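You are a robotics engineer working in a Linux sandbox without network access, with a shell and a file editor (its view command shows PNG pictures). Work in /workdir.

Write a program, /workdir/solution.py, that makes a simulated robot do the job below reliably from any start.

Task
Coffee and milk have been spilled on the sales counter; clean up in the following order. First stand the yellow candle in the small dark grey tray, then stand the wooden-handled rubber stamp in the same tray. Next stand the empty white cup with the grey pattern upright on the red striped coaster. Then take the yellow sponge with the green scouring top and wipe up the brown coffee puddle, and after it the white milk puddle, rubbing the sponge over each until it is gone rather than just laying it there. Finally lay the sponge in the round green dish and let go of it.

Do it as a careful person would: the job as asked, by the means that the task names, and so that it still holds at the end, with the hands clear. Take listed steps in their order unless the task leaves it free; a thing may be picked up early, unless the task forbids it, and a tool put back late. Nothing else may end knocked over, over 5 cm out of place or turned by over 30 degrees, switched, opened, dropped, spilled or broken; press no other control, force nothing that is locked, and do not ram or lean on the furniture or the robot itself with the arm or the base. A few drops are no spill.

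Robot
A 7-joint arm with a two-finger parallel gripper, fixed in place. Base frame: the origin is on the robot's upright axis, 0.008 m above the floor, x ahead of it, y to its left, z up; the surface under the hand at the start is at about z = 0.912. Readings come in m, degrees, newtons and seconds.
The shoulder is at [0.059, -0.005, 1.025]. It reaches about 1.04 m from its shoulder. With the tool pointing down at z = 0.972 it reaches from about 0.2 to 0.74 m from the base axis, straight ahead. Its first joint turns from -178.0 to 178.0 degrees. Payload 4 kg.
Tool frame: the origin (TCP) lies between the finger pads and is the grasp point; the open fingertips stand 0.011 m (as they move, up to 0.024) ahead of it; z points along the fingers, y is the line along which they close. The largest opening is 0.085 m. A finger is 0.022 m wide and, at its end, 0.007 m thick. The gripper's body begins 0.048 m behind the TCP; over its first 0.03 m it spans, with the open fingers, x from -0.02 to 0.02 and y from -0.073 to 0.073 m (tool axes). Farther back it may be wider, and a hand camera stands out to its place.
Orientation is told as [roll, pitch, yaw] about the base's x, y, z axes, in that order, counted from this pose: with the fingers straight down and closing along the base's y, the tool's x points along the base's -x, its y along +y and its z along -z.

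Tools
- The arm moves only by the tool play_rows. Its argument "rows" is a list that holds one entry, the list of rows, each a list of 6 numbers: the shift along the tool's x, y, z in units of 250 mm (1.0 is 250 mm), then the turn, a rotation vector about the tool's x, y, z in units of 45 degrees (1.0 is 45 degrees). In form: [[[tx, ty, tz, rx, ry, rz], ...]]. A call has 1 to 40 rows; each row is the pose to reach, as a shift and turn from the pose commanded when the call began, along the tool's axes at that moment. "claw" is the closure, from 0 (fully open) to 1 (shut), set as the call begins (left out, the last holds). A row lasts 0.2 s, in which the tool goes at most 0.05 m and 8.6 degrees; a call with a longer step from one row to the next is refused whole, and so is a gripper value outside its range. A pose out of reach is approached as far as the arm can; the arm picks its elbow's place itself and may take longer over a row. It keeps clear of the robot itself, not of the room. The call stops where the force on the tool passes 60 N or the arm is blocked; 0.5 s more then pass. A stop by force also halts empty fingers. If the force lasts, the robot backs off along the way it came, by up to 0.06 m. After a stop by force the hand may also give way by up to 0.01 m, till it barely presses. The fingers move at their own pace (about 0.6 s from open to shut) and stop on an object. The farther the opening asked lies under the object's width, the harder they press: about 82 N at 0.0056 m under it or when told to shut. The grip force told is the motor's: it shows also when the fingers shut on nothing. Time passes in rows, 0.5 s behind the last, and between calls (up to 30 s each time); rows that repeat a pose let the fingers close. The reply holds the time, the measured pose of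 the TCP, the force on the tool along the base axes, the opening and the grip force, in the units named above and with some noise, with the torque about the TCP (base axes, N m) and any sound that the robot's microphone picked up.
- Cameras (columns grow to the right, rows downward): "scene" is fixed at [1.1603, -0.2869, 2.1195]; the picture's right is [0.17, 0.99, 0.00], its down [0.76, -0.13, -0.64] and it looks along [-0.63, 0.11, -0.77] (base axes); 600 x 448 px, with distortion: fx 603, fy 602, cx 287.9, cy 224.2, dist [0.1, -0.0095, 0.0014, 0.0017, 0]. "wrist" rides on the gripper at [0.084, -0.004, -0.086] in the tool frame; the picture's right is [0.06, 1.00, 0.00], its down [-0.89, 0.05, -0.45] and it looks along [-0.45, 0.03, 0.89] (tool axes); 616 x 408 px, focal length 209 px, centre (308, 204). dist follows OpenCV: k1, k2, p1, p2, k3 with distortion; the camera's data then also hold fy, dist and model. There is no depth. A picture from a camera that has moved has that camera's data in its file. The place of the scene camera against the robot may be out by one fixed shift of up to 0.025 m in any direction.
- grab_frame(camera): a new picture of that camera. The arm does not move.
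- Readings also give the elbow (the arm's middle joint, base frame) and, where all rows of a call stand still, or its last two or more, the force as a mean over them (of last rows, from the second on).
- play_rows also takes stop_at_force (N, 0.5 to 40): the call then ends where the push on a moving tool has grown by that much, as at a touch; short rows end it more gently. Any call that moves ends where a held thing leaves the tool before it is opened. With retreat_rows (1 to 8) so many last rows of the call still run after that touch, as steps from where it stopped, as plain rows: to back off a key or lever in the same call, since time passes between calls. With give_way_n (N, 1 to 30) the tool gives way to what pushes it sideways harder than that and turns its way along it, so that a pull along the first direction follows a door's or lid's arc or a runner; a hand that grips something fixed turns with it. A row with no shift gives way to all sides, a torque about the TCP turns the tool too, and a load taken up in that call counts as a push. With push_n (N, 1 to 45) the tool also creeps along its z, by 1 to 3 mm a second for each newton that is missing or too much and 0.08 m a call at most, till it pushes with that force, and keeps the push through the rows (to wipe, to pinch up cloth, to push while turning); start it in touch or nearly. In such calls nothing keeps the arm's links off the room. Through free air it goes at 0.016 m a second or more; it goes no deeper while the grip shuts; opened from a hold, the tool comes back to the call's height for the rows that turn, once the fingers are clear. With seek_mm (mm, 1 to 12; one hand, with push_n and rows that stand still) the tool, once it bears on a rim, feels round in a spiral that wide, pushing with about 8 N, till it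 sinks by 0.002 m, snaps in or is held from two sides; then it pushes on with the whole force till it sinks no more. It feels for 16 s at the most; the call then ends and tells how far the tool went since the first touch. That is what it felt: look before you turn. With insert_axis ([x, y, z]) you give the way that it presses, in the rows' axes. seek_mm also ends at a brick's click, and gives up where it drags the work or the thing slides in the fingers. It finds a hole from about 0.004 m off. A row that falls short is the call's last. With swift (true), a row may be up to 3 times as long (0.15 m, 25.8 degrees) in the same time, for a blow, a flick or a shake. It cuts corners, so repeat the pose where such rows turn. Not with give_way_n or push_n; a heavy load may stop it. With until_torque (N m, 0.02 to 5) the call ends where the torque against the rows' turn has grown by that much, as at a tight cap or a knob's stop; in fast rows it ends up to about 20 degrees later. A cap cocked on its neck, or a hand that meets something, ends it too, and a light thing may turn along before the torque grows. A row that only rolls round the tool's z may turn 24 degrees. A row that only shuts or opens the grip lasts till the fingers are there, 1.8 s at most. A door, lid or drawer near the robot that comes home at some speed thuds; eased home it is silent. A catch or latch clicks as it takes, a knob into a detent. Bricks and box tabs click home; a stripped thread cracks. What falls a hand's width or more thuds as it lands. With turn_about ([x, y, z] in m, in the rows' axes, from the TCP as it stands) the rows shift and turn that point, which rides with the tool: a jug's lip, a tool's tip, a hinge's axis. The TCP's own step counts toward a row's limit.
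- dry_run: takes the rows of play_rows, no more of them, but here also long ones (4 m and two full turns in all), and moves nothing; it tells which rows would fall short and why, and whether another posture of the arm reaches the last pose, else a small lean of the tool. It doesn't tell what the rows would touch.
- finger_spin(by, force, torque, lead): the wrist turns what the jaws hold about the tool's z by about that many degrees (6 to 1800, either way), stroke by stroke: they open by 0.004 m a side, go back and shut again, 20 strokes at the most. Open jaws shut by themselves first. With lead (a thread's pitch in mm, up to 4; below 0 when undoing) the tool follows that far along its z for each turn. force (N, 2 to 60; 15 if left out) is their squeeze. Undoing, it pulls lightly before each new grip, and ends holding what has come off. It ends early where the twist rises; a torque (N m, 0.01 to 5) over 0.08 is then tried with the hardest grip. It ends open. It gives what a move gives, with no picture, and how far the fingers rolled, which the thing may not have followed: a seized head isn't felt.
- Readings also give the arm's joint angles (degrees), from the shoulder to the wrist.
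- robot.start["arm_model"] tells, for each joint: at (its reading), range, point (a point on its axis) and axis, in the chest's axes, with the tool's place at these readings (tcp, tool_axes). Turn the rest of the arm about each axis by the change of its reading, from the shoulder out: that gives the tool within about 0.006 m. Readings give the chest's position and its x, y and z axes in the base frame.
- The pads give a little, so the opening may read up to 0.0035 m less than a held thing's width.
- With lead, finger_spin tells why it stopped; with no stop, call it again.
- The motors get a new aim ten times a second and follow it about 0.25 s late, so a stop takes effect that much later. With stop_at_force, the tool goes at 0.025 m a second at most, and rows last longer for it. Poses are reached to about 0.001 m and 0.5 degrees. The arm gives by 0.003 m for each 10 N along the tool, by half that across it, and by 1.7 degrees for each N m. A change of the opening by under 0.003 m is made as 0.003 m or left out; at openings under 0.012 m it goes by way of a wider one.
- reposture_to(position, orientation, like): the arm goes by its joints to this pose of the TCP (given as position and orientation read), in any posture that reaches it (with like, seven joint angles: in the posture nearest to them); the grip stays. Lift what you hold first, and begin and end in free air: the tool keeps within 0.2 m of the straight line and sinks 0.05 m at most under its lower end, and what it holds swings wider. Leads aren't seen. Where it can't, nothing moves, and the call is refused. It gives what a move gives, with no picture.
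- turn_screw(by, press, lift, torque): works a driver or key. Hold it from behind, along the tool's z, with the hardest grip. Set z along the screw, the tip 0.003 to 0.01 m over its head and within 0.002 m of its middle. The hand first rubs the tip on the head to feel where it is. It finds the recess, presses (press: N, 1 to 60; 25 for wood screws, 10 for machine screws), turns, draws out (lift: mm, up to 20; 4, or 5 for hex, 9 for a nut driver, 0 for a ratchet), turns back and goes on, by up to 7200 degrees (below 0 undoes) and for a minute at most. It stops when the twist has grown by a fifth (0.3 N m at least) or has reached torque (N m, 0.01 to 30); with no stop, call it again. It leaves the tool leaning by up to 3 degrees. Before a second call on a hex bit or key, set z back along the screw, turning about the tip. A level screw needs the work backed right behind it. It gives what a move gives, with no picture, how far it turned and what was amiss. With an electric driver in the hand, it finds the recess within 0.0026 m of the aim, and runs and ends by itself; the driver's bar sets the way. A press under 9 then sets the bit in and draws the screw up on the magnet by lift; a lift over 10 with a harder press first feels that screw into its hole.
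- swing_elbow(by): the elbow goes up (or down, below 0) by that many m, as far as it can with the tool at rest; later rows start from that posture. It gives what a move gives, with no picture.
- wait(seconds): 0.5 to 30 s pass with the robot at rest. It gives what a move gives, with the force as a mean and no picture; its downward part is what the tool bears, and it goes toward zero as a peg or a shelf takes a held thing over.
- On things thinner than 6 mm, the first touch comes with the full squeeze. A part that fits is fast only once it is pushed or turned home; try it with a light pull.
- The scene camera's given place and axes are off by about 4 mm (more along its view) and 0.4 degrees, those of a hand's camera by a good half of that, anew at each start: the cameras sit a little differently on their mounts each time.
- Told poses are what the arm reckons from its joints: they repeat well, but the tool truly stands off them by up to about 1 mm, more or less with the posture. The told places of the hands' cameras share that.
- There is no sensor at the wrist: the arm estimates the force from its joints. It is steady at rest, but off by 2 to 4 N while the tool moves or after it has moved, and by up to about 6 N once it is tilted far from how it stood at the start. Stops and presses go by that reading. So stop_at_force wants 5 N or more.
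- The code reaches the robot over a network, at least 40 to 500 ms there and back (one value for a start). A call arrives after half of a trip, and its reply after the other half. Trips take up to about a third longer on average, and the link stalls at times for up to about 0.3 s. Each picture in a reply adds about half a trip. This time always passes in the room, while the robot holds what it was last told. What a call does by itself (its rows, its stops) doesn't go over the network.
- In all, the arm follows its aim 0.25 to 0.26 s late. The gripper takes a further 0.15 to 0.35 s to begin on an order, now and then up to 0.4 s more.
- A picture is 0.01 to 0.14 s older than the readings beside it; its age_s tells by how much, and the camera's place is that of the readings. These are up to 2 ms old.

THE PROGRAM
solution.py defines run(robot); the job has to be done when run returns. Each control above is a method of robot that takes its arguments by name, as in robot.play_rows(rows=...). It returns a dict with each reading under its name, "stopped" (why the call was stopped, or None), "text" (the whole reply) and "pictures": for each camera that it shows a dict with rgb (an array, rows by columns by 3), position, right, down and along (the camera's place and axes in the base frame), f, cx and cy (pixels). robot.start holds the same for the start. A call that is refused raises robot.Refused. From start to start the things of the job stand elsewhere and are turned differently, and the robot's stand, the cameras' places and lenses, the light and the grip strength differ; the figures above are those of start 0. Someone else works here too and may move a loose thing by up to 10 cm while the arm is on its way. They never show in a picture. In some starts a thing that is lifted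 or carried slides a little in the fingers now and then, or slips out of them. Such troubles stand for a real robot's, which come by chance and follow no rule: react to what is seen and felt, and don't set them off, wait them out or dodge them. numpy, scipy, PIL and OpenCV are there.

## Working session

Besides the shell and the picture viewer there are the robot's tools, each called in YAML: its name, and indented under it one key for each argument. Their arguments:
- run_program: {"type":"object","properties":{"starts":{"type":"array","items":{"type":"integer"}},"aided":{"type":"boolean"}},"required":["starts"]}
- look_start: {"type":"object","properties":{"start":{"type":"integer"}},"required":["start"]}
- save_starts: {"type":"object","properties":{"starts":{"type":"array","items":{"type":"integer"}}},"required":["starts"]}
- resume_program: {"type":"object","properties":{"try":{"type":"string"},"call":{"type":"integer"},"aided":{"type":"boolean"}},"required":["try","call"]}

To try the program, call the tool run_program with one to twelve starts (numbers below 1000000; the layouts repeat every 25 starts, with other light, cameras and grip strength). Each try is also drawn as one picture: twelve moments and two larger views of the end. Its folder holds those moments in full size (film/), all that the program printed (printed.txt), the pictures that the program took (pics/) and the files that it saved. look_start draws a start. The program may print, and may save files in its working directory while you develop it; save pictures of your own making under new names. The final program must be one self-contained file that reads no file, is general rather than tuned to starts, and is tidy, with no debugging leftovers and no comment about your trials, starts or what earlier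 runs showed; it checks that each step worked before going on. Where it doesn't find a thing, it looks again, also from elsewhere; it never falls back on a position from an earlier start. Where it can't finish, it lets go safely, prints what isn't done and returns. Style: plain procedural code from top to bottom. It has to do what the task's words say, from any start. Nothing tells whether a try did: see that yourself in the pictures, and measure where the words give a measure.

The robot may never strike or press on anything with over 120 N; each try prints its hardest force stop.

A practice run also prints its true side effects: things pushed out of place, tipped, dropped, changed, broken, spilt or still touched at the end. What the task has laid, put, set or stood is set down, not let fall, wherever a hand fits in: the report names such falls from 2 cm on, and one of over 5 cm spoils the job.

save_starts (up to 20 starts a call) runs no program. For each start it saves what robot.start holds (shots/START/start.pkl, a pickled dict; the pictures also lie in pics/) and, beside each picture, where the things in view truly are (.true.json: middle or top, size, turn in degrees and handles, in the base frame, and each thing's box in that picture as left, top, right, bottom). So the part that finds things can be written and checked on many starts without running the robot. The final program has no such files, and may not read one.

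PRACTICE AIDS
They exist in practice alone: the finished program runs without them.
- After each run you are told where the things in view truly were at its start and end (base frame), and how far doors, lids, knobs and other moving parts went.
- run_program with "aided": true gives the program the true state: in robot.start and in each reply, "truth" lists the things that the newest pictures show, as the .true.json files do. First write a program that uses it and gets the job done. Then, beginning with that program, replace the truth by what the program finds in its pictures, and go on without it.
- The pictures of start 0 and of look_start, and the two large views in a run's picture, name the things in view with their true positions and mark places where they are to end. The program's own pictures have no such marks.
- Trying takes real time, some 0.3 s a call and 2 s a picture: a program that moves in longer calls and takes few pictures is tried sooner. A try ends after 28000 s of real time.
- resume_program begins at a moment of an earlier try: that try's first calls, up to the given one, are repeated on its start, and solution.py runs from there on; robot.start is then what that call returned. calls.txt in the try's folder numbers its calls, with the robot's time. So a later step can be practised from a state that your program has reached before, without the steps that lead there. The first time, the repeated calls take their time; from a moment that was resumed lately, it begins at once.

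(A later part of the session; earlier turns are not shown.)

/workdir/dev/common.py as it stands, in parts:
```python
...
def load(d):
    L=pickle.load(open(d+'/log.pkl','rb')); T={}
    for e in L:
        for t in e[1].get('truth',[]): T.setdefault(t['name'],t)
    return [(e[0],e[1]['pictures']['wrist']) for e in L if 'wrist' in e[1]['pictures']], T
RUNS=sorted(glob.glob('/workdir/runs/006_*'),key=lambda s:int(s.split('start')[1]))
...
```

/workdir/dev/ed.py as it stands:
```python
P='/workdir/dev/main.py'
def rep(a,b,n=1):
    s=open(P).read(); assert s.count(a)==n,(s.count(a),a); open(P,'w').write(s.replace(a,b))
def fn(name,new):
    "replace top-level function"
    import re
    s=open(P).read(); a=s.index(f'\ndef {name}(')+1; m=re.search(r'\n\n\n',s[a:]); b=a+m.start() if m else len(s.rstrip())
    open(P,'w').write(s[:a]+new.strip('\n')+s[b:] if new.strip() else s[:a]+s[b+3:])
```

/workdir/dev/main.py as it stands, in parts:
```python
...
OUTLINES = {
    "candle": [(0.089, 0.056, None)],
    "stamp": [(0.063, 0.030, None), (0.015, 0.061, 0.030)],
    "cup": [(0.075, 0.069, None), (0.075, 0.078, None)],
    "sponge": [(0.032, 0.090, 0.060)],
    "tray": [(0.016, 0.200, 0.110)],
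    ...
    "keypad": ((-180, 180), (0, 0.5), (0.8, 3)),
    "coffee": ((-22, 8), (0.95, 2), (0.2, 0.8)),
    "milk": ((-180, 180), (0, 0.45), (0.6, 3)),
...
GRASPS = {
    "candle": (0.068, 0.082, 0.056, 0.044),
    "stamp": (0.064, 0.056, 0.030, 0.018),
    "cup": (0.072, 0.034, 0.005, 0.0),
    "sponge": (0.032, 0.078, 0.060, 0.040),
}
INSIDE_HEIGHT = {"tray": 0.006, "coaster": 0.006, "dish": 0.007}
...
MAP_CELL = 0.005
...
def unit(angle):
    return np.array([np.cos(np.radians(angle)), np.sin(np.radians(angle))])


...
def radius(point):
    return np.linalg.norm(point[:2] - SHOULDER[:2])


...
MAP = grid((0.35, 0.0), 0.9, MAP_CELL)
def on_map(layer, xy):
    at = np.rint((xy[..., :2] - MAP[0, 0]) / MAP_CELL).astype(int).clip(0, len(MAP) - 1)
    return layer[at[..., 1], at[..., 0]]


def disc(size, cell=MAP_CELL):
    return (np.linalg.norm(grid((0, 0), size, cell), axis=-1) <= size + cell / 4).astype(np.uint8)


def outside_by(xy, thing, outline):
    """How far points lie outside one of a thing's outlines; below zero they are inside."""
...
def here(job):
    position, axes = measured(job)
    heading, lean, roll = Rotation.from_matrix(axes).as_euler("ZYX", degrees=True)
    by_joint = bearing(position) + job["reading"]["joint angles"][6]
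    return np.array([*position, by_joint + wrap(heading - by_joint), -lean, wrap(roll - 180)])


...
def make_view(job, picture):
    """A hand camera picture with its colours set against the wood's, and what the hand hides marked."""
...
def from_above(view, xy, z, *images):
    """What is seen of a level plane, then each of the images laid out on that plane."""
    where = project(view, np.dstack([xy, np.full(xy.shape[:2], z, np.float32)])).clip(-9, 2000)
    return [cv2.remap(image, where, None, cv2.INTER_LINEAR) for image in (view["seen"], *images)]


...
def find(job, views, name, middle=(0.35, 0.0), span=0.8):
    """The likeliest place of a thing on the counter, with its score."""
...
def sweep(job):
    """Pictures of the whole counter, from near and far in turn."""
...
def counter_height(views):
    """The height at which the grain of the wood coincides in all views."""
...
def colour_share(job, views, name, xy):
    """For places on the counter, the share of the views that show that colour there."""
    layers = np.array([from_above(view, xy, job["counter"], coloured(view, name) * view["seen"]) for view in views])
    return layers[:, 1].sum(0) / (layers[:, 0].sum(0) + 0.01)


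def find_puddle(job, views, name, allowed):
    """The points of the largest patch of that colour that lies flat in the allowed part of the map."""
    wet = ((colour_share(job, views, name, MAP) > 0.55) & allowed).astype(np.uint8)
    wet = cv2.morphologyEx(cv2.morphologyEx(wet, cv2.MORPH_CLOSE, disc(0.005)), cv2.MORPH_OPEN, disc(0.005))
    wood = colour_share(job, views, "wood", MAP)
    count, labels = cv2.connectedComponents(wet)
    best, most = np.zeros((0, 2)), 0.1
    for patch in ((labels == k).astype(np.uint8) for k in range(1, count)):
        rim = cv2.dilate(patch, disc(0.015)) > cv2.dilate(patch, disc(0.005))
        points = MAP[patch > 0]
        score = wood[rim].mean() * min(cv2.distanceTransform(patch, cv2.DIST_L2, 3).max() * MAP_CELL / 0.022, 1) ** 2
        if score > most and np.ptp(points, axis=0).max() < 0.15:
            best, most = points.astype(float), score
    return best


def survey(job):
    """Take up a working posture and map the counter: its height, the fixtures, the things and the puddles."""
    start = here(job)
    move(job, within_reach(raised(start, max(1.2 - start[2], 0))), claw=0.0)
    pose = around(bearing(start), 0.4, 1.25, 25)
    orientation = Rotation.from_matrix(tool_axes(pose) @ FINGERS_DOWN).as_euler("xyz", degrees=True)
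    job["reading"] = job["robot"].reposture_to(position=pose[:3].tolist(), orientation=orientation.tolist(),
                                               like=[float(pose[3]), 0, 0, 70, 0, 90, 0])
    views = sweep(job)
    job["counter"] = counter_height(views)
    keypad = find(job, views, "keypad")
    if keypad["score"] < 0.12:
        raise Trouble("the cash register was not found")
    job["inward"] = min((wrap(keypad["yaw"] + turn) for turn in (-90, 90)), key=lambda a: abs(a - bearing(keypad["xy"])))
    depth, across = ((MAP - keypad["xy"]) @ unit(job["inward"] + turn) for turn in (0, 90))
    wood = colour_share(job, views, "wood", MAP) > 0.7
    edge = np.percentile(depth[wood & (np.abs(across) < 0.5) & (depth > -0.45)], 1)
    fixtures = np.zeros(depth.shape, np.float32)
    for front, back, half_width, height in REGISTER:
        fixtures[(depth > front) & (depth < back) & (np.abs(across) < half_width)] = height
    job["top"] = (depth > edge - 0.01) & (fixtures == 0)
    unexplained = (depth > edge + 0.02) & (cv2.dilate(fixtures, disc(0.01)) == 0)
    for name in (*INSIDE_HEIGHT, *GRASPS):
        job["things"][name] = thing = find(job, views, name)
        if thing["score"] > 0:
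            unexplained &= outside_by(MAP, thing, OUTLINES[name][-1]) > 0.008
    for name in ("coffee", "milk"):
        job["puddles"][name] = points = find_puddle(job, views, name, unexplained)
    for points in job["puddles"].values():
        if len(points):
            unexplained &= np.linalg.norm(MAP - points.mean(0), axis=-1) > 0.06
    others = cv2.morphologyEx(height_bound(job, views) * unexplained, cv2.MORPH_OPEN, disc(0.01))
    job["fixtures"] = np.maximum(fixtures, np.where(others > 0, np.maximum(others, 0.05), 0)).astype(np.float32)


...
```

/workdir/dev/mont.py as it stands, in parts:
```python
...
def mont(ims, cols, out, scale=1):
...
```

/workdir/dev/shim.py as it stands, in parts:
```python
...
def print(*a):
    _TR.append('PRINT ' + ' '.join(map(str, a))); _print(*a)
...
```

View /workdir/runs/010_start13/film.png

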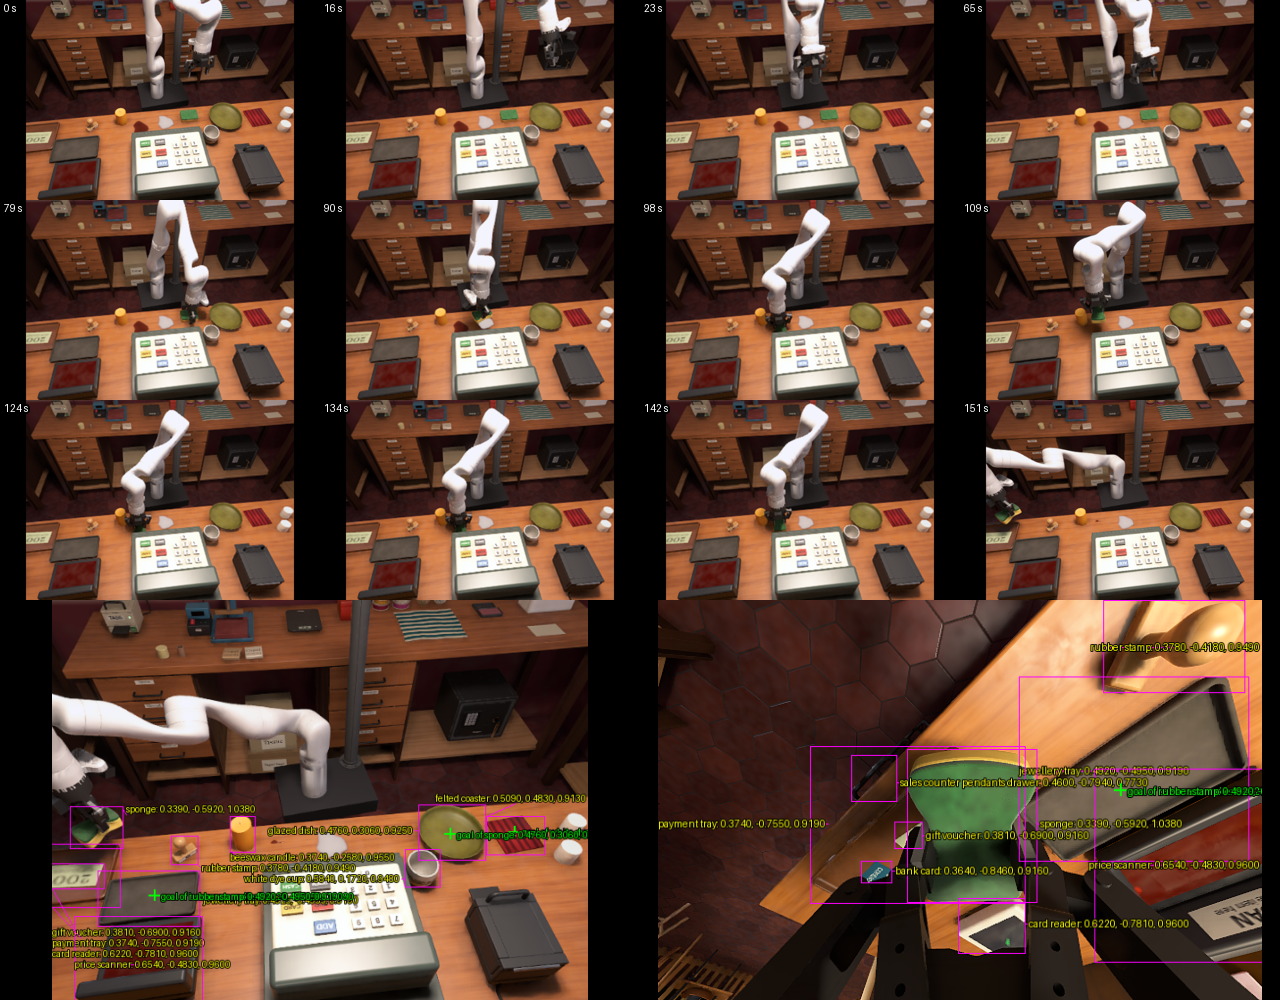

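```bash
cd /workdir; cat dev/t6.py; cat dev/mont.py; cat dev/collect.py | head -80; nproc; free -g
```

```text
from common import *
import vis,json
A=np.zeros((2,150,300)); N=A.copy()
for d in RUNS:
    V,T=loadv(d,vis); z=T['glazed dish']['foot_top_z'][0]
    a=np.array(T['cash register zero key']['centre']); b=np.array(T['cash register cash key']['centre']); 
    ang=np.arctan2(*(b-a)[1::-1])+np.pi/2-np.arctan2(.014,.175); n=np.array([np.cos(ang),np.sin(ang),0]); t=np.array([n[1],-n[0],0]); a[2]=z
    for tag,v in V:
        gx,gy=cv2.Sobel(v['log'],-1,1,0)/8,cv2.Sobel(v['log'],-1,0,1)/8
        g=np.tanh(np.sqrt((gx**2+gy**2).sum(-1))/.15)
        for k,(e,o,rng,off) in enumerate(((n,t,np.linspace(-.05,.2,12),-.2),(t,n,np.linspace(0,.15,12),-.22))):
            u,h=np.meshgrid(np.arange(300)*.002+off,.28-np.arange(150)*.002)
            for s in rng:
                q=vis.project(v,a+u[...,None]*e+s*o+h[...,None]*[0,0,1]).clip(-9,2000)
                m=cv2.remap(v['seen'],q,None,1); A[k]+=cv2.remap(g,q,None,1)*m; N[k]+=m
ims=[]
for k,off in enumerate((-.2,-.22)):
    x=A[k]/(N[k]+30); x=x-cv2.GaussianBlur(x,(0,0),8)
    im=cv2.resize(np.clip(x*1000+60,0,255).astype(np.uint8),None,fx=3,fy=3); im=cv2.cvtColor(im,8)
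    for u in np.arange(-.2,.4,.05): cv2.putText(im,f'|{u:.2f}',(int((u-off)/.002*3),445),0,.35,(0,255,255)); im[::6,min(int((u-off)/.002*3),899)]=(0,160,0)
    for h in np.arange(0,.27,.05): cv2.putText(im,f'{h:.2f}',(0,int((.28-h)/.002*3)),0,.35,(0,255,255)); im[int((.28-h)/.002*3),::6]=(0,160,0)
    ims.append(im)
mont(ims,1,'dev/a.png')
import sys, cv2, numpy as np
def mont(ims, cols, out, scale=1):
    ims=[cv2.imread(i) if isinstance(i,str) else i for i in ims]
    h=max(i.shape[0] for i in ims); w=max(i.shape[1] for i in ims)
    rows=(len(ims)+cols-1)//cols
    M=np.zeros((rows*h,cols*w,3),np.uint8)
    for k,i in enumerate(ims):
        M[k//cols*h:k//cols*h+i.shape[0],k%cols*w:k%cols*w+i.shape[1]]=i
    if scale!=1: M=cv2.resize(M,None,fx=scale,fy=scale,interpolation=cv2.INTER_AREA if scale<1 else cv2.INTER_CUBIC)
    cv2.imwrite(out,M)
if __name__=='__main__':
    mont(sys.argv[4:],int(sys.argv[2]),sys.argv[1],float(sys.argv[3]))
import numpy as np, pickle, time
from scipy.spatial.transform import Rotation as Rot
R0=np.diag([-1.,1,-1])
S={}
LOG=[]
def pose():
    r=S['r']; return np.array(r['position']), Rot.from_euler('xyz',r['orientation'],degrees=True).as_matrix()@R0
def axes(th,lean): return Rot.from_euler('ZY',[th,-lean],degrees=True).as_matrix()@np.diag([1.,-1,-1])
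def bearing(p): return np.degrees(np.arctan2(p[1],p[0]-0.06))
def polar(b,r,z): return np.array([0.06+r*np.cos(np.radians(b)),r*np.sin(np.radians(b)),z])
def wrap(a): return (a+180)%360-180
def state():
    p,R=pose(); th=np.degrees(np.arctan2(R[0,1],-R[1,1]))
    g=bearing(p)+S['r']['joint angles'][6]
    return np.array([bearing(p),np.hypot(p[0]-.06,p[1]),p[2],g+wrap(th-g),np.degrees(np.arctan2(R[2,0],-R[2,2]))])
def go(robot,q,th,lean,step=0.04,**kw):
    a=state(); b=np.array([bearing(q),np.hypot(q[0]-.06,q[1]),q[2],th,lean]); d=b-a
    L=np.linalg.norm([np.radians(d[0])*max(a[1],b[1]),d[1],d[2]])
    n=int(np.ceil(max(L/step,np.hypot(d[3],d[4])/7.5,1)))
    P=[a+d*k/n for k in range(1,n+1)]
    for i in range(0,n,22):
        p,R=pose()
        rows=[list(R.T@(polar(*s[:3])-p)/.25)+list(Rot.from_matrix(R.T@axes(*s[3:])).as_rotvec(degrees=True)/45) for s in P[i:i+22]]
        t=time.time()
        S['r']=r=robot.play_rows(rows=[rows],**kw)
    if np.linalg.norm(np.array(r['position'])-q)>0.01 or r['stopped']: print('go',np.round(q,3),round(th),'->',r['position'],r['joint angles'],r['contact_force'],r['stopped'],r['time_s'],round(time.time()-t,1))
def snap(robot,tag,cam='wrist'):
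    r=robot.grab_frame(camera=cam); LOG.append((tag,r,S['r'])); return r
def run(robot):
  try:
    S['r']=robot.start
    LOG.append(('start',robot.start,robot.start))
    T={t['name']:t for t in robot.start['truth']}
    p,R=pose(); b=bearing(p)
    go(robot,[p[0],p[1],max(p[2],1.2)],state()[3],0)
    S['r']=r=robot.reposture_to(position=list(polar(b,0.40,1.25)),orientation=list(Rot.from_matrix(axes(b,25)@R0).as_euler('xyz',degrees=True)),like=[b,0,0,70,0,90,0])
    for i,a in enumerate(np.arange(-75,76,25)*(1 if b<0 else -1)):
        go(robot,polar(a,0.40,1.25),a,25)
        r=snap(robot,'survey')
    names=['felted coaster','glazed dish','white dye cup','sponge','rubber stamp','beeswax candle','jewellery tray'][::1 if b<0 else -1]
    for name in names:
        c=np.array(T[name]['centre']); b=bearing(c); rr=np.hypot(c[0]-.06,c[1])
        go(robot,polar(b,np.clip(rr-0.1,0.3,0.6),1.16),b,25); snap(robot,name)
        if name in ('white dye cup','sponge','rubber stamp','beeswax candle'):
            go(robot,polar(b,min(rr,0.7),1.08),b,20 if rr>0.55 else 0); snap(robot,name+' close')
            go(robot,polar(b,np.clip(rr-0.1,0.3,0.6),1.16),b,25)
  finally:
    pickle.dump(LOG,open('log.pkl','wb'))
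2
               total        used        free      shared  buff/cache   available
Mem:               3           0           3           0           0           3
Swap:              0           0           0
```

```bash
cd /workdir; python3 dev/mont.py /tmp/a.png 5 0.55 $(for i in $(seq 0 24); do echo shots/$i/pics/000_scene.png; done); ls shots/0/pics
```

```text
000_scene.json
000_scene.png
000_scene.true.json
000_wrist.json
000_wrist.png
000_wrist.true.json
```

View /tmp/a.png

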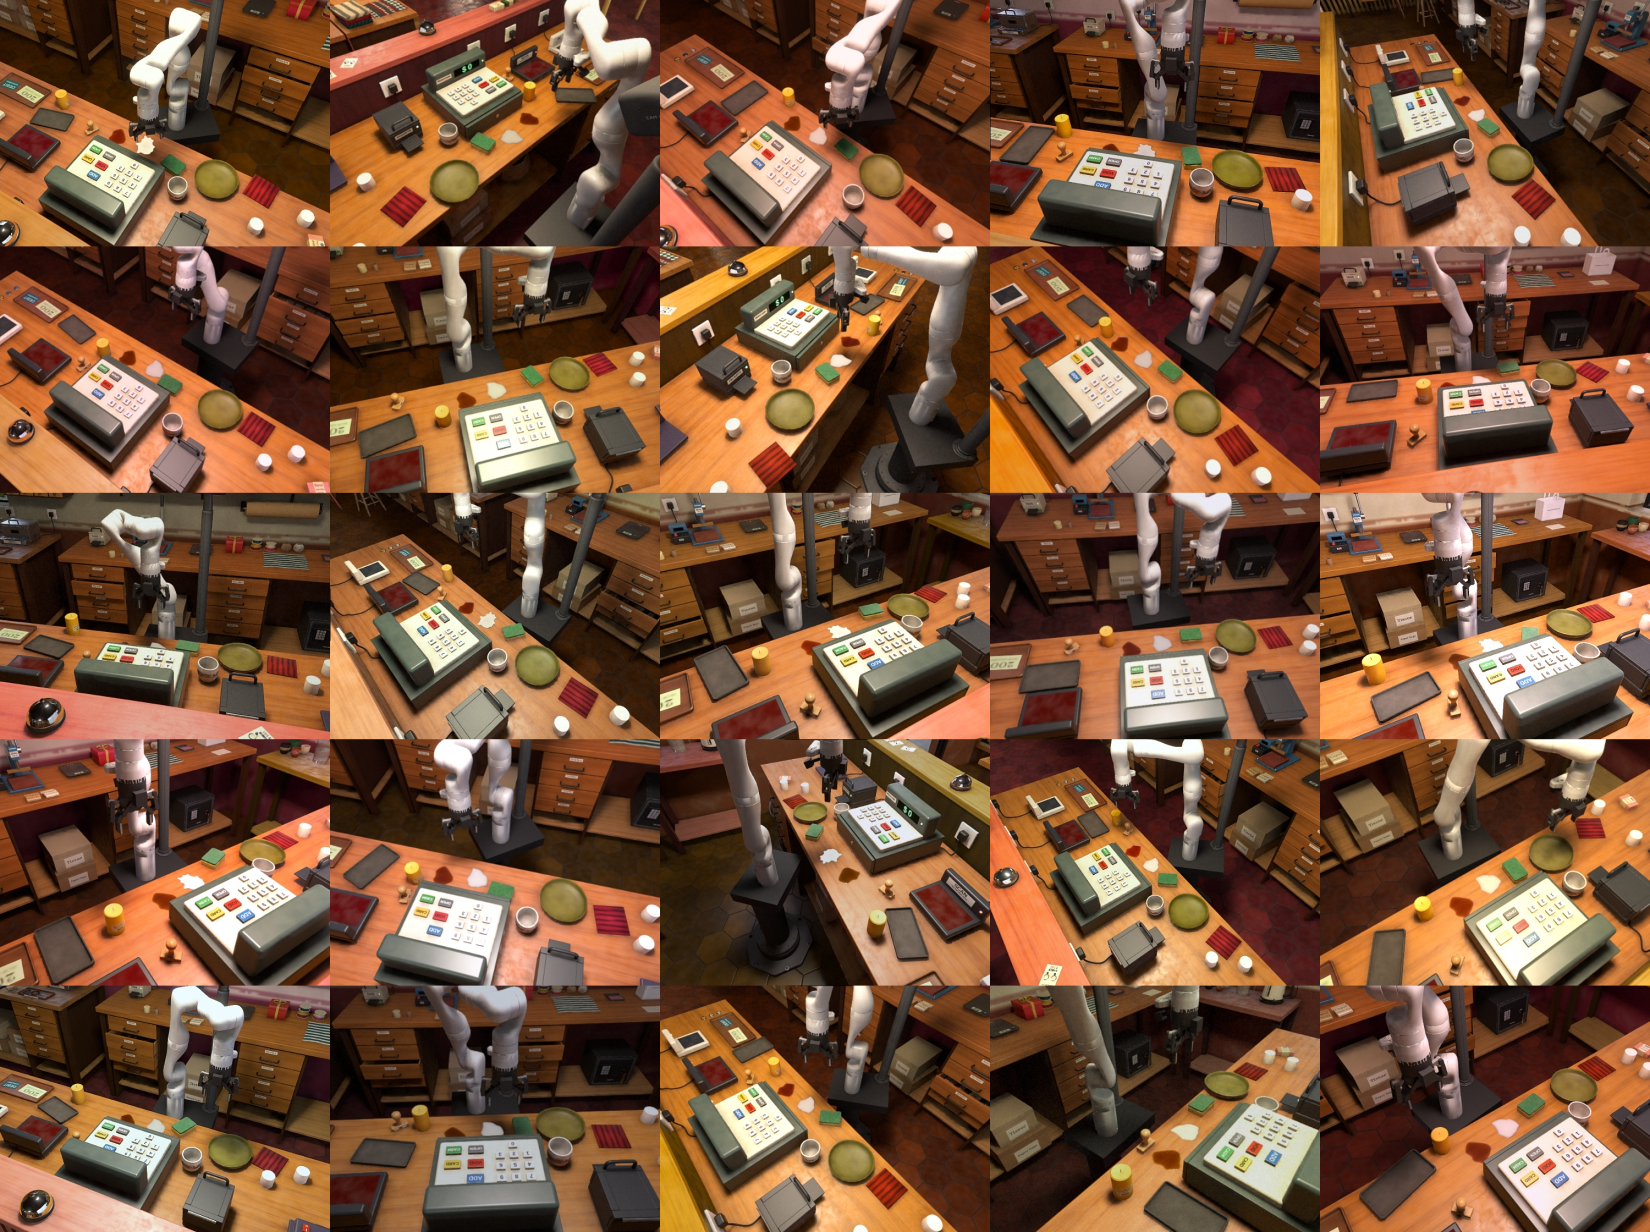

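```bash
cd /workdir/dev; python3 - <<'E'
from ed import *
rep('''def survey(job):
    """Take up a working posture and map the counter: its height, the fixtures, the things and the puddles."""
    start = here(job)''','''def take_posture(job):
    """Rise and bring the arm into the posture it works in: elbow up, wrist in the middle of its range."""
    start = here(job)''')
rep('''    views = sweep(job)
    job["counter"] = counter_height(views)''','''

def survey(job, views):
    """Map the counter: its height, the fixtures, the things and the puddles."""
    job["counter"] = counter_height(views)''')
rep('''    survey(job)
''','''    take_posture(job)
    survey(job, sweep(job))
''')
E
cat >> common.py <<'E'
def newjob(M): return {"robot": None, "reading": None, "held": None, "things": {}, "puddles": {}, "counter": 0.93, "wood": (26, 0.66, 0.8), "top": np.ones(M.MAP.shape[:2], bool)}
def mviews(d,M,job):
    import os
    out=[]
    if os.path.exists(d+'/log.pkl'):
        for tag,g,r in pickle.load(open(d+'/log.pkl','rb')):
            if 'wrist' not in g['pictures']: continue
            job['reading']=r; v=M.make_view(job,g['pictures']['wrist']); v['rgb']=g['pictures']['wrist']['rgb']; v['tag']=tag; v['reading']=r; out.append(v)
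    else:
        for i,(n,k,r) in enumerate(pickle.load(open(d+'/rec.pkl','rb'))):
            if isinstance(r,str): continue
            if 'position' in r: job['reading']=r
            if n=='grab_frame' and 'wrist' in r['pictures']:
                v=M.make_view(job,r['pictures']['wrist']); v['rgb']=r['pictures']['wrist']['rgb']; v['tag']='survey' if len(out)<11 else i; v['call']=i; v['reading']=job['reading']; v['pic']=r['pictures']['wrist']; out.append(v)
    return out
E
cat > t7.py <<'E'
from common import *
import main as M, time
for d in RUNS+['/workdir/runs/010_start13']:
    job=newjob(M); V=mviews(d,M,job); S=[v for v in V if v['tag']=='survey']
    t=time.time(); M.survey(job,S)
    print(d[-12:],round(time.time()-t),round(job['counter'],3),round(job['inward']),{k:(len(p),p.mean(0).round(3) if len(p) else None) for k,p in job['puddles'].items()},flush=True)
    pickle.dump(job,open(d+'/job.pkl','wb'))
E
python3 t7.py
```

```text
s/006_start0 26 0.91 -40 {'coffee': (265, array([ 1.033, -0.147])), 'milk': (241, array([ 0.3  , -0.199]))}
s/006_start1 39 0.923 -2 {'coffee': (208, array([ 0.473, -0.125])), 'milk': (202, array([0.45 , 0.017]))}
s/006_start2 30 0.929 -45 {'coffee': (175, array([ 0.27 , -0.373])), 'milk': (214, array([ 0.349, -0.254]))}
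s/006_start5 33 0.92 3 {'coffee': (201, array([ 0.551, -0.15 ])), 'milk': (217, array([ 0.518, -0.013]))}
/006_start13 27 0.914 -4 {'coffee': (161, array([ 0.444, -0.168])), 'milk': (223, array([ 0.431, -0.026]))}
/006_start17 30 0.927 40 {'coffee': (180, array([ 0.475, -0.015])), 'milk': (227, array([0.365, 0.076]))}
/006_start18 39 0.925 -45 {'coffee': (58, array([ 0.062, -0.386])), 'milk': (210, array([ 0.323, -0.191]))}
/006_start21 29 0.927 -3 {'coffee': (149, array([ 0.404, -0.087])), 'milk': (222, array([0.396, 0.051]))}
/006_start23 37 0.927 -3 {'coffee': (164, array([ 0.458, -0.11 ])), 'milk': (219, array([0.439, 0.033]))}
/006_start24 27 0.923 -6 {'coffee': (165, array([ 0.377, -0.121])), 'milk': (230, array([0.375, 0.023]))}
/010_start13 27 0.915 -6 {'coffee': (187, array([ 0.442, -0.167])), 'milk': (340, array([ 0.383, -0.692]))}
```

```bash
cd /workdir/dev; cat > t8.py <<'E'
from common import *
import main as M, time
ims=[]
for d in RUNS+['/workdir/runs/010_start13']:
    job=pickle.load(open(d+'/job.pkl','rb')); V=mviews(d,M,job); S=[v for v in V if v['tag']=='survey']
    c=job['puddles']['milk'].mean(0) if '010' not in d else np.array([.431,-.026])
    n,t=M.unit(job['inward']),M.unit(job['inward']+90)
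    u,w=np.meshgrid(np.arange(.12,-.28,-.001),np.arange(.13,-.13,-.001))
    xy=(c+u[...,None]*t+w[...,None]*n).astype(np.float32)
    L=[M.from_above(v,xy,job['counter'],v['rgb'].astype(np.float32),v['tone']) for v in S]
    seen=np.array([l[0] for l in L])>.9
    rgb=np.nanmedian(np.where(seen[...,None],np.array([l[1] for l in L]),np.nan),0)
    tone=np.nanmedian(np.where(seen[...,None],np.array([l[2] for l in L]),np.nan),0)
    im=np.ascontiguousarray(rgb.astype(np.uint8)[...,::-1])
    for name,col in (('coffee',(255,0,0)),('milk',(0,160,0))):
        m=(M.colour_share(job,S,name,xy)>.55).astype(np.uint8)
        cv2.drawContours(im,cv2.findContours(m,cv2.RETR_LIST,1)[0],-1,col,1)
    m=(M.on_map(job['fixtures'],xy)>0).astype(np.uint8); cv2.drawContours(im,cv2.findContours(m,cv2.RETR_LIST,1)[0],-1,(255,0,255),1)
    m=(M.on_map(job['top'],xy)>0).astype(np.uint8); cv2.drawContours(im,cv2.findContours(m,cv2.RETR_LIST,1)[0],-1,(255,255,0),1)
    cv2.putText(im,d[-7:],(2,12),0,.5,(255,255,255)); ims.append(im)
    val=cv2.blur(np.nan_to_num(tone[...,2],nan=1),(21,21))[90:190,220:300]; a=np.unravel_index(val.argmin(),val.shape); a=(a[0]+90,a[1]+220)
    print(d[-7:],'coffee',[np.round(l[2][a].astype(float),2).tolist() for l in L if l[0][a]>.9][:7]); print('    milk',tone[130,120].round(2))
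mont(ims,3,'a.png')
E
python3 t8.py 2>/dev/null
```

```text
_start0 coffee [[-2.04, 1.39, 0.8], [-7.7, 1.48, 0.3]]
    milk [-14.61   0.16   1.28]
_start1 coffee [[-7.59, 1.32, 0.55], [5.08, 0.17, 1.08], [-6.52, 1.3, 0.52], [-10.08, 1.33, 0.46]]
    milk [5.59 0.34 0.99]
_start2 coffee [[9.86, 0.08, 1.28], [1.38, 1.47, 0.54], [-0.63, 1.56, 0.54]]
    milk [15.05  0.23  1.18]
_start5 coffee [[-13.96, 1.43, 0.5], [-11.25, 1.43, 0.54], [-6.9, 1.36, 0.57], [-2.68, 1.32, 0.64], [-8.38, 1.34, 0.57], [-12.4, 1.35, 0.55]]
    milk [-17.87   0.11   1.  ]
start13 coffee [[-14.04, 1.29, 0.5], [-11.6, 1.23, 0.53], [-16.41, 0.25, 0.93], [-11.16, 1.18, 0.62], [-13.73, 1.22, 0.53]]
    milk [17.35  0.1   1.11]
start17 coffee [[3.88, 1.39, 0.35], [2.83, 1.35, 0.58]]
    milk [30.72  0.25  1.09]
start18 coffee [[-12.24, 1.46, 0.78], [-19.37, 1.42, 0.28]]
    milk [20.65  0.22  1.22]
start21 coffee [[-6.55, 1.4, 0.31], [-0.71, 1.36, 0.66]]
    milk [35.04  0.12  1.17]
start23 coffee [[-5.14, 1.49, 0.62], [-0.39, 1.43, 0.59], [-41.83, 0.0, 1.07]]
    milk [35.86  0.13  1.01]
start24 coffee [[-12.7, 1.14, 0.61], [-16.11, 1.18, 0.49]]
    milk [32.47  0.    1.09]
start13 coffee [[-16.47, 1.27, 0.48], [-13.21, 1.28, 0.54], [-10.97, 1.16, 0.34], [-7.25, 0.08, 1.02], [-13.55, 1.31, 0.54]]
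    milk [25.41  0.06  1.05]
```

View /workdir/dev/a.png

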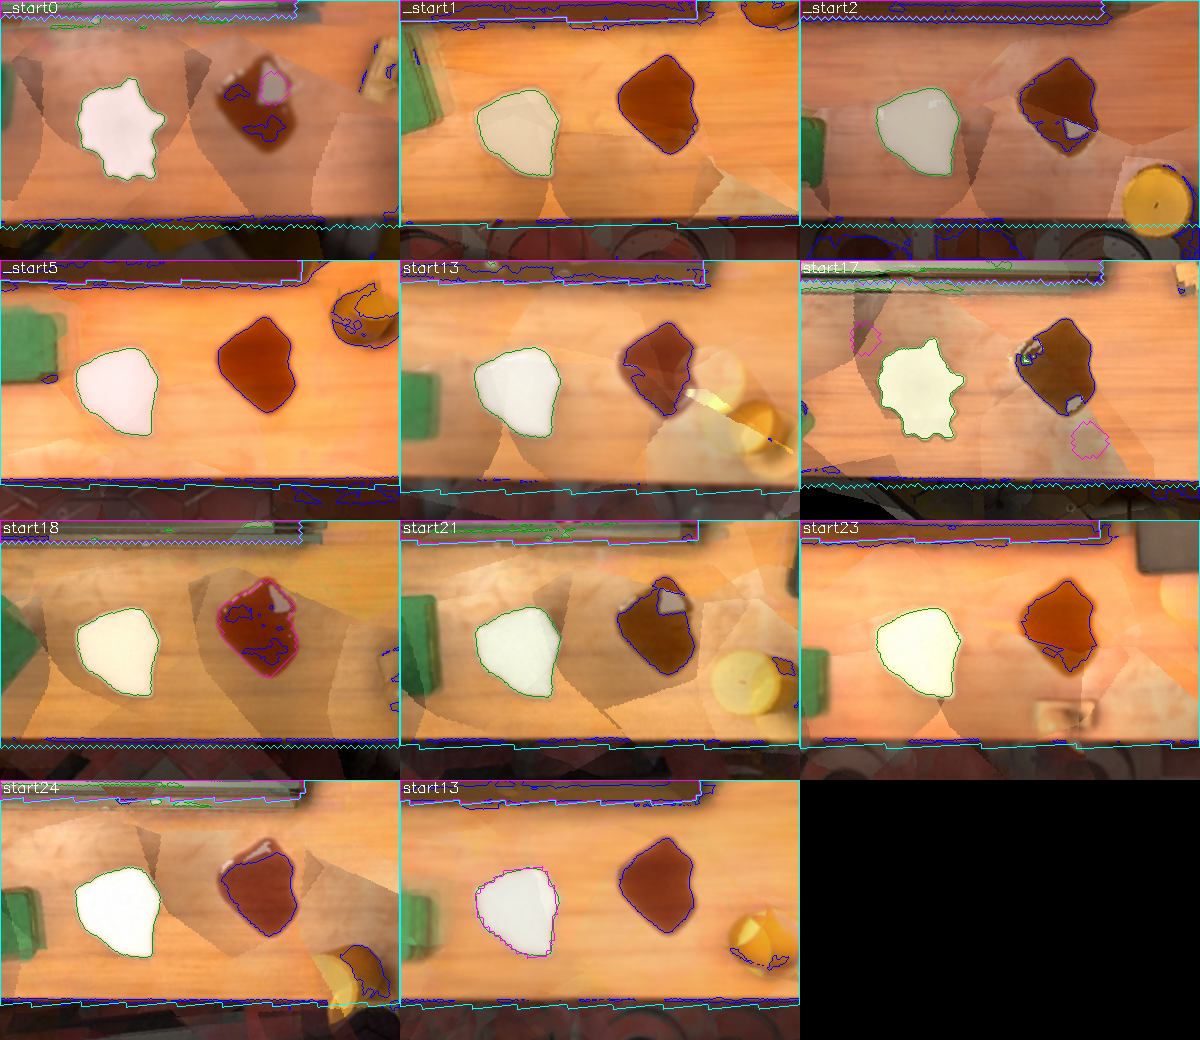

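```bash
cd /workdir/dev; grep -n "claw=1.0" -A3 ../runs/009_start13/trace.txt | cut -c1-150 | head; python3 - <<'E'
from ed import *
rep('"coffee": ((-22, 8), (0.95, 2), (0.2, 0.8)),','"coffee": ((-24, 8), (1.06, 2), (0.18, 0.84)),')
fn('find_puddle','''
def find_puddle(job, views, name):
    """As a layer of the map, the patch of that colour that most looks like a puddle: broad, shapeless, on bare wood."""
    wet = ((colour_share(job, views, name, MAP) > 0.45) & open_counter(job)).astype(np.uint8)
    wet = cv2.morphologyEx(cv2.morphologyEx(wet, cv2.MORPH_CLOSE, disc(0.005)), cv2.MORPH_OPEN, disc(0.01))
    wood = colour_share(job, views, "wood", MAP)
    best, most = np.zeros_like(wet), 0.2
    for contour in cv2.findContours(wet, cv2.RETR_EXTERNAL, cv2.CHAIN_APPROX_SIMPLE)[0]:
        hull = cv2.convexHull(contour)
        patch, sides = cv2.fillConvexPoly(np.zeros_like(wet), hull, 1), cv2.minAreaRect(hull)[1]
        if max(sides) * MAP_CELL > 0.14 or cv2.contourArea(hull) > 0.9 * np.prod(sides):
            continue
        rim = cv2.dilate(patch, disc(0.025)) > cv2.dilate(patch, disc(0.005))
        breadth = cv2.distanceTransform(patch, cv2.DIST_L2, 3).max() * MAP_CELL
        score = wood[rim].mean() * wet[patch > 0].mean() * min(breadth / 0.03, 1) ** 2
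        if score > most and radius(MAP[patch > 0].mean(0)) < 0.68:
            best, most = patch, score
    return best
''')
rep('''def find_puddle(''','''def open_counter(job):
    """The part of the counter's top that neither the register nor a thing of the job takes up."""
    free = cv2.erode(job["top"].astype(np.uint8), disc(0.02)) > 0
    for name, thing in job["things"].items():
        free &= outside_by(MAP, thing, OUTLINES[name][-1]) > 0.008
    return free


def find_puddle(''')
rep('''    unexplained = (depth > edge + 0.02) & (cv2.dilate(fixtures, disc(0.01)) == 0)
    for name in (*INSIDE_HEIGHT, *GRASPS):
        job["things"][name] = thing = find(job, views, name)
        if thing["score"] > 0:
            unexplained &= outside_by(MAP, thing, OUTLINES[name][-1]) > 0.008
    for name in ("coffee", "milk"):
        job["puddles"][name] = points = find_puddle(job, views, name, unexplained)
    for points in job["puddles"].values():
        if len(points):
            unexplained &= np.linalg.norm(MAP - points.mean(0), axis=-1) > 0.06
''','''    for name in (*INSIDE_HEIGHT, *GRASPS):
        job["things"][name] = find(job, views, name)
    unexplained = open_counter(job) & (depth > edge + 0.02)
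    for name in ("coffee", "milk"):
        job["puddles"][name] = find_puddle(job, views, name)
        unexplained &= cv2.dilate(job["puddles"][name], disc(0.02)) == 0
''')
E
cat > t9.py <<'E'
from common import *
import main as M, time, inspect
src=inspect.getsource(M.find_puddle).replace("        if score > most and","        if score>.1: print('    cand',name,MAP[patch>0].mean(0).round(2),round(score,2),round(cv2.contourArea(hull)/np.prod(sides),2),patch.sum(),round(radius(MAP[patch > 0].mean(0)),2))\n        if score > most and")
exec(src,M.__dict__)
for d in RUNS+['/workdir/runs/010_start13']:
    job=pickle.load(open(d+'/job.pkl','rb')); V=mviews(d,M,job); S=[v for v in V if v['tag']=='survey']
    print(d[-8:])
    for n in ('coffee','milk'): M.find_puddle(job,S,n)
E
python3 t9.py
```

```text
6_start0
    cand coffee [0.94 0.05] 0.14 0.88 21 0.89
    cand coffee [ 0.23 -0.32] 0.96 0.87 192 0.36
    cand coffee [ 0.02 -0.46] 0.26 0.83 46 0.46
    cand coffee [-0.19 -0.73] 0.28 0.82 178 0.77
    cand coffee [-0.29 -0.81] 0.26 0.9 70 0.89
    cand coffee [ 0.07 -0.86] 0.4 0.73 105 0.86
    cand coffee [ 0.35 -0.89] 0.2 0.88 21 0.94
    cand coffee [-0.33 -0.88] 0.44 0.69 166 0.97
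    cand milk [0.87 0.35] 0.18 0.88 36 0.89
    cand milk [0.78 0.36] 0.55 0.8 104 0.8
    cand milk [0.79 0.14] 0.13 0.88 21 0.74
    cand milk [ 0.6  -0.16] 0.28 0.7 111 0.56
    cand milk [ 0.3 -0.2] 0.95 0.82 244 0.31
    cand milk [ 0.23 -0.35] 0.15 0.88 21 0.39
    cand milk [ 0.31 -0.52] 0.12 0.87 35 0.58
    cand milk [ 0.48 -0.64] 0.2 0.79 63 0.77
    cand milk [-0.2  -0.84] 0.15 0.83 68 0.88
    cand milk [ 0.02 -0.88] 0.77 0.7 122 0.89
6_start1
    cand coffee [0.67 0.35] 0.11 0.86 30 0.7
    cand coffee [ 0.47 -0.12] 0.98 0.8 215 0.43
    cand milk [0.42 0.75] 0.21 0.78 52 0.83
    cand milk [0.7 0.6] 0.62 0.84 99 0.88
    cand milk [0.83 0.21] 0.18 0.8 47 0.8
    cand milk [0.45 0.02] 0.93 0.78 212 0.39
    cand milk [ 0.86 -0.21] 0.2 0.84 58 0.82
    cand milk [ 0.47 -0.64] 0.61 0.78 197 0.76
6_start2
    cand coffee [ 0.26 -0.37] 0.97 0.88 209 0.42
    cand coffee [-0.08 -0.63] 0.18 0.81 38 0.65
    cand coffee [-0.05 -0.66] 0.17 0.83 28 0.67
    cand coffee [-0.03 -0.7 ] 0.26 0.79 54 0.71
    cand coffee [ 0.01 -0.74] 0.18 0.82 34 0.74
    cand coffee [-0.06 -0.82] 0.41 0.78 147 0.83
    cand coffee [ 0.09 -0.86] 0.31 0.75 98 0.86
    cand milk [0.84 0.14] 0.49 0.83 125 0.79
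    cand milk [0.93 0.03] 0.63 0.78 162 0.87
    cand milk [ 0.35 -0.25] 0.96 0.78 220 0.39
    cand milk [-0.08 -0.73] 0.25 0.88 89 0.74
    cand milk [-0.15 -0.77] 0.58 0.89 138 0.79
6_start5
    cand coffee [0.71 0.37] 0.11 0.88 36 0.74
    cand coffee [ 0.55 -0.15] 0.92 0.84 216 0.51
    cand milk [0.56 0.81] 0.28 0.86 85 0.95
    cand milk [0.51 0.68] 0.58 0.76 122 0.82
    cand milk [0.63 0.6 ] 0.48 0.89 103 0.83
    cand milk [0.97 0.21] 0.21 0.82 80 0.94
    cand milk [ 0.52 -0.01] 0.87 0.79 227 0.46
    cand milk [ 0.96 -0.2 ] 0.17 0.82 61 0.92
    cand milk [ 0.82 -0.7 ] 0.19 0.75 181 1.03
_start13
    cand coffee [ 0.44 -0.17] 0.71 0.77 148 0.42
    cand coffee [ 0.92 -0.31] 0.14 0.79 135 0.92
    cand coffee [ 0.6  -0.69] 0.16 0.81 39 0.88
    cand coffee [ 0.31 -0.73] 0.35 0.83 69 0.77
    cand milk [0.58 0.77] 0.43 0.84 71 0.93
    cand milk [0.53 0.68] 0.7 0.72 149 0.83
    cand milk [0.62 0.62] 0.49 0.89 141 0.84
    cand milk [0.61 0.23] 0.11 0.88 21 0.6
    cand milk [0.66 0.15] 0.22 0.75 114 0.62
    cand milk [ 0.43 -0.03] 0.95 0.78 237 0.37
_start17
    cand coffee [0.21 0.74] 0.12 0.88 21 0.76
    cand coffee [ 0.47 -0.01] 0.89 0.8 204 0.41
    cand coffee [ 0.92 -0.2 ] 0.12 0.86 30 0.89
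    cand coffee [ 0.94 -0.31] 0.16 0.9 26 0.93
    cand coffee [ 0.94 -0.35] 0.13 0.88 21 0.95
    cand coffee [ 0.78 -0.35] 0.14 0.83 34 0.8
    cand coffee [ 0.74 -0.38] 0.15 0.82 34 0.78
    cand coffee [ 0.93 -0.49] 0.11 0.88 21 1.0
    cand coffee [ 0.77 -0.47] 0.42 0.79 232 0.86
    cand coffee [ 0.85 -0.58] 0.2 0.9 26 0.98
    cand coffee [ 0.95 -0.61] 0.13 0.88 21 1.08
    cand coffee [ 0.87 -0.61] 0.16 0.86 30 1.02
    cand milk [0.04 0.59] 0.8 0.8 135 0.59
    cand milk [-0.1   0.58] 0.58 0.85 92 0.61
    cand milk [0.36 0.08] 0.88 0.8 224 0.31
    cand milk [ 0.9  -0.53] 0.14 0.85 54 0.99
_start18
    cand coffee [ 0.24 -0.31] 0.95 0.82 208 0.35
    cand coffee [ 0.03 -0.4 ] 0.17 0.89 78 0.4
    cand coffee [-0.03 -0.49] 0.43 0.79 145 0.49
    cand milk [0.82 0.28] 0.25 0.82 151 0.81
    cand milk [0.83 0.18] 0.51 0.87 78 0.79
    cand milk [ 0.62 -0.18] 0.16 0.75 95 0.59
    cand milk [ 0.32 -0.19] 0.93 0.77 219 0.33
    cand milk [ 0.46 -0.65] 0.36 0.89 116 0.77
_start21
    cand coffee [ 0.41 -0.09] 0.94 0.79 204 0.36
    cand coffee [ 0.72 -0.52] 0.1 0.88 21 0.84
    cand coffee [ 0.88 -0.6 ] 0.14 0.88 21 1.02
    cand coffee [ 0.47 -0.76] 0.34 0.86 47 0.86
    cand coffee [ 0.54 -0.8 ] 0.18 0.88 21 0.94
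    cand coffee [ 0.31 -0.89] 0.35 0.76 37 0.93
    cand milk [0.4  0.68] 0.72 0.79 148 0.76
    cand milk [0.63 0.64] 0.74 0.76 261 0.86
    cand milk [0.4  0.05] 0.96 0.77 234 0.34
    cand milk [ 0.38 -0.76] 0.24 0.88 90 0.83
_start23
    cand coffee [0.67 0.36] 0.11 0.88 21 0.71
    cand coffee [ 0.45 -0.11] 0.89 0.79 198 0.41
    cand coffee [ 0.65 -0.61] 0.42 0.82 119 0.85
    cand milk [0.51 0.72] 0.26 0.78 68 0.85
    cand milk [0.44 0.03] 0.84 0.76 230 0.38
    cand milk [ 0.39 -0.2 ] 0.22 0.81 39 0.39
_start24
    cand coffee [ 0.38 -0.12] 0.87 0.79 163 0.34
    cand coffee [ 0.67 -0.57] 0.19 0.84 44 0.84
    cand coffee [ 0.4  -0.77] 0.23 0.85 90 0.84
    cand milk [0.58 0.68] 0.33 0.81 96 0.86
    cand milk [0.49 0.7 ] 0.64 0.78 182 0.82
    cand milk [0.6 0.2] 0.34 0.78 141 0.58
    cand milk [0.37 0.02] 0.92 0.79 242 0.32
    cand milk [ 0.53 -0.71] 0.4 0.84 212 0.85
_start13
    cand coffee [0.81 0.54] 0.11 0.84 76 0.93
    cand coffee [ 0.44 -0.17] 0.9 0.76 200 0.42
    cand coffee [ 0.72 -0.61] 0.12 0.88 36 0.9
    cand coffee [ 0.61 -0.7 ] 0.17 0.83 34 0.89
    cand milk [0.58 0.77] 0.44 0.86 73 0.93
    cand milk [0.54 0.67] 0.6 0.8 114 0.82
    cand milk [0.62 0.6 ] 0.53 0.83 110 0.82
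    cand milk [ 0.43 -0.03] 0.94 0.79 228 0.37
```

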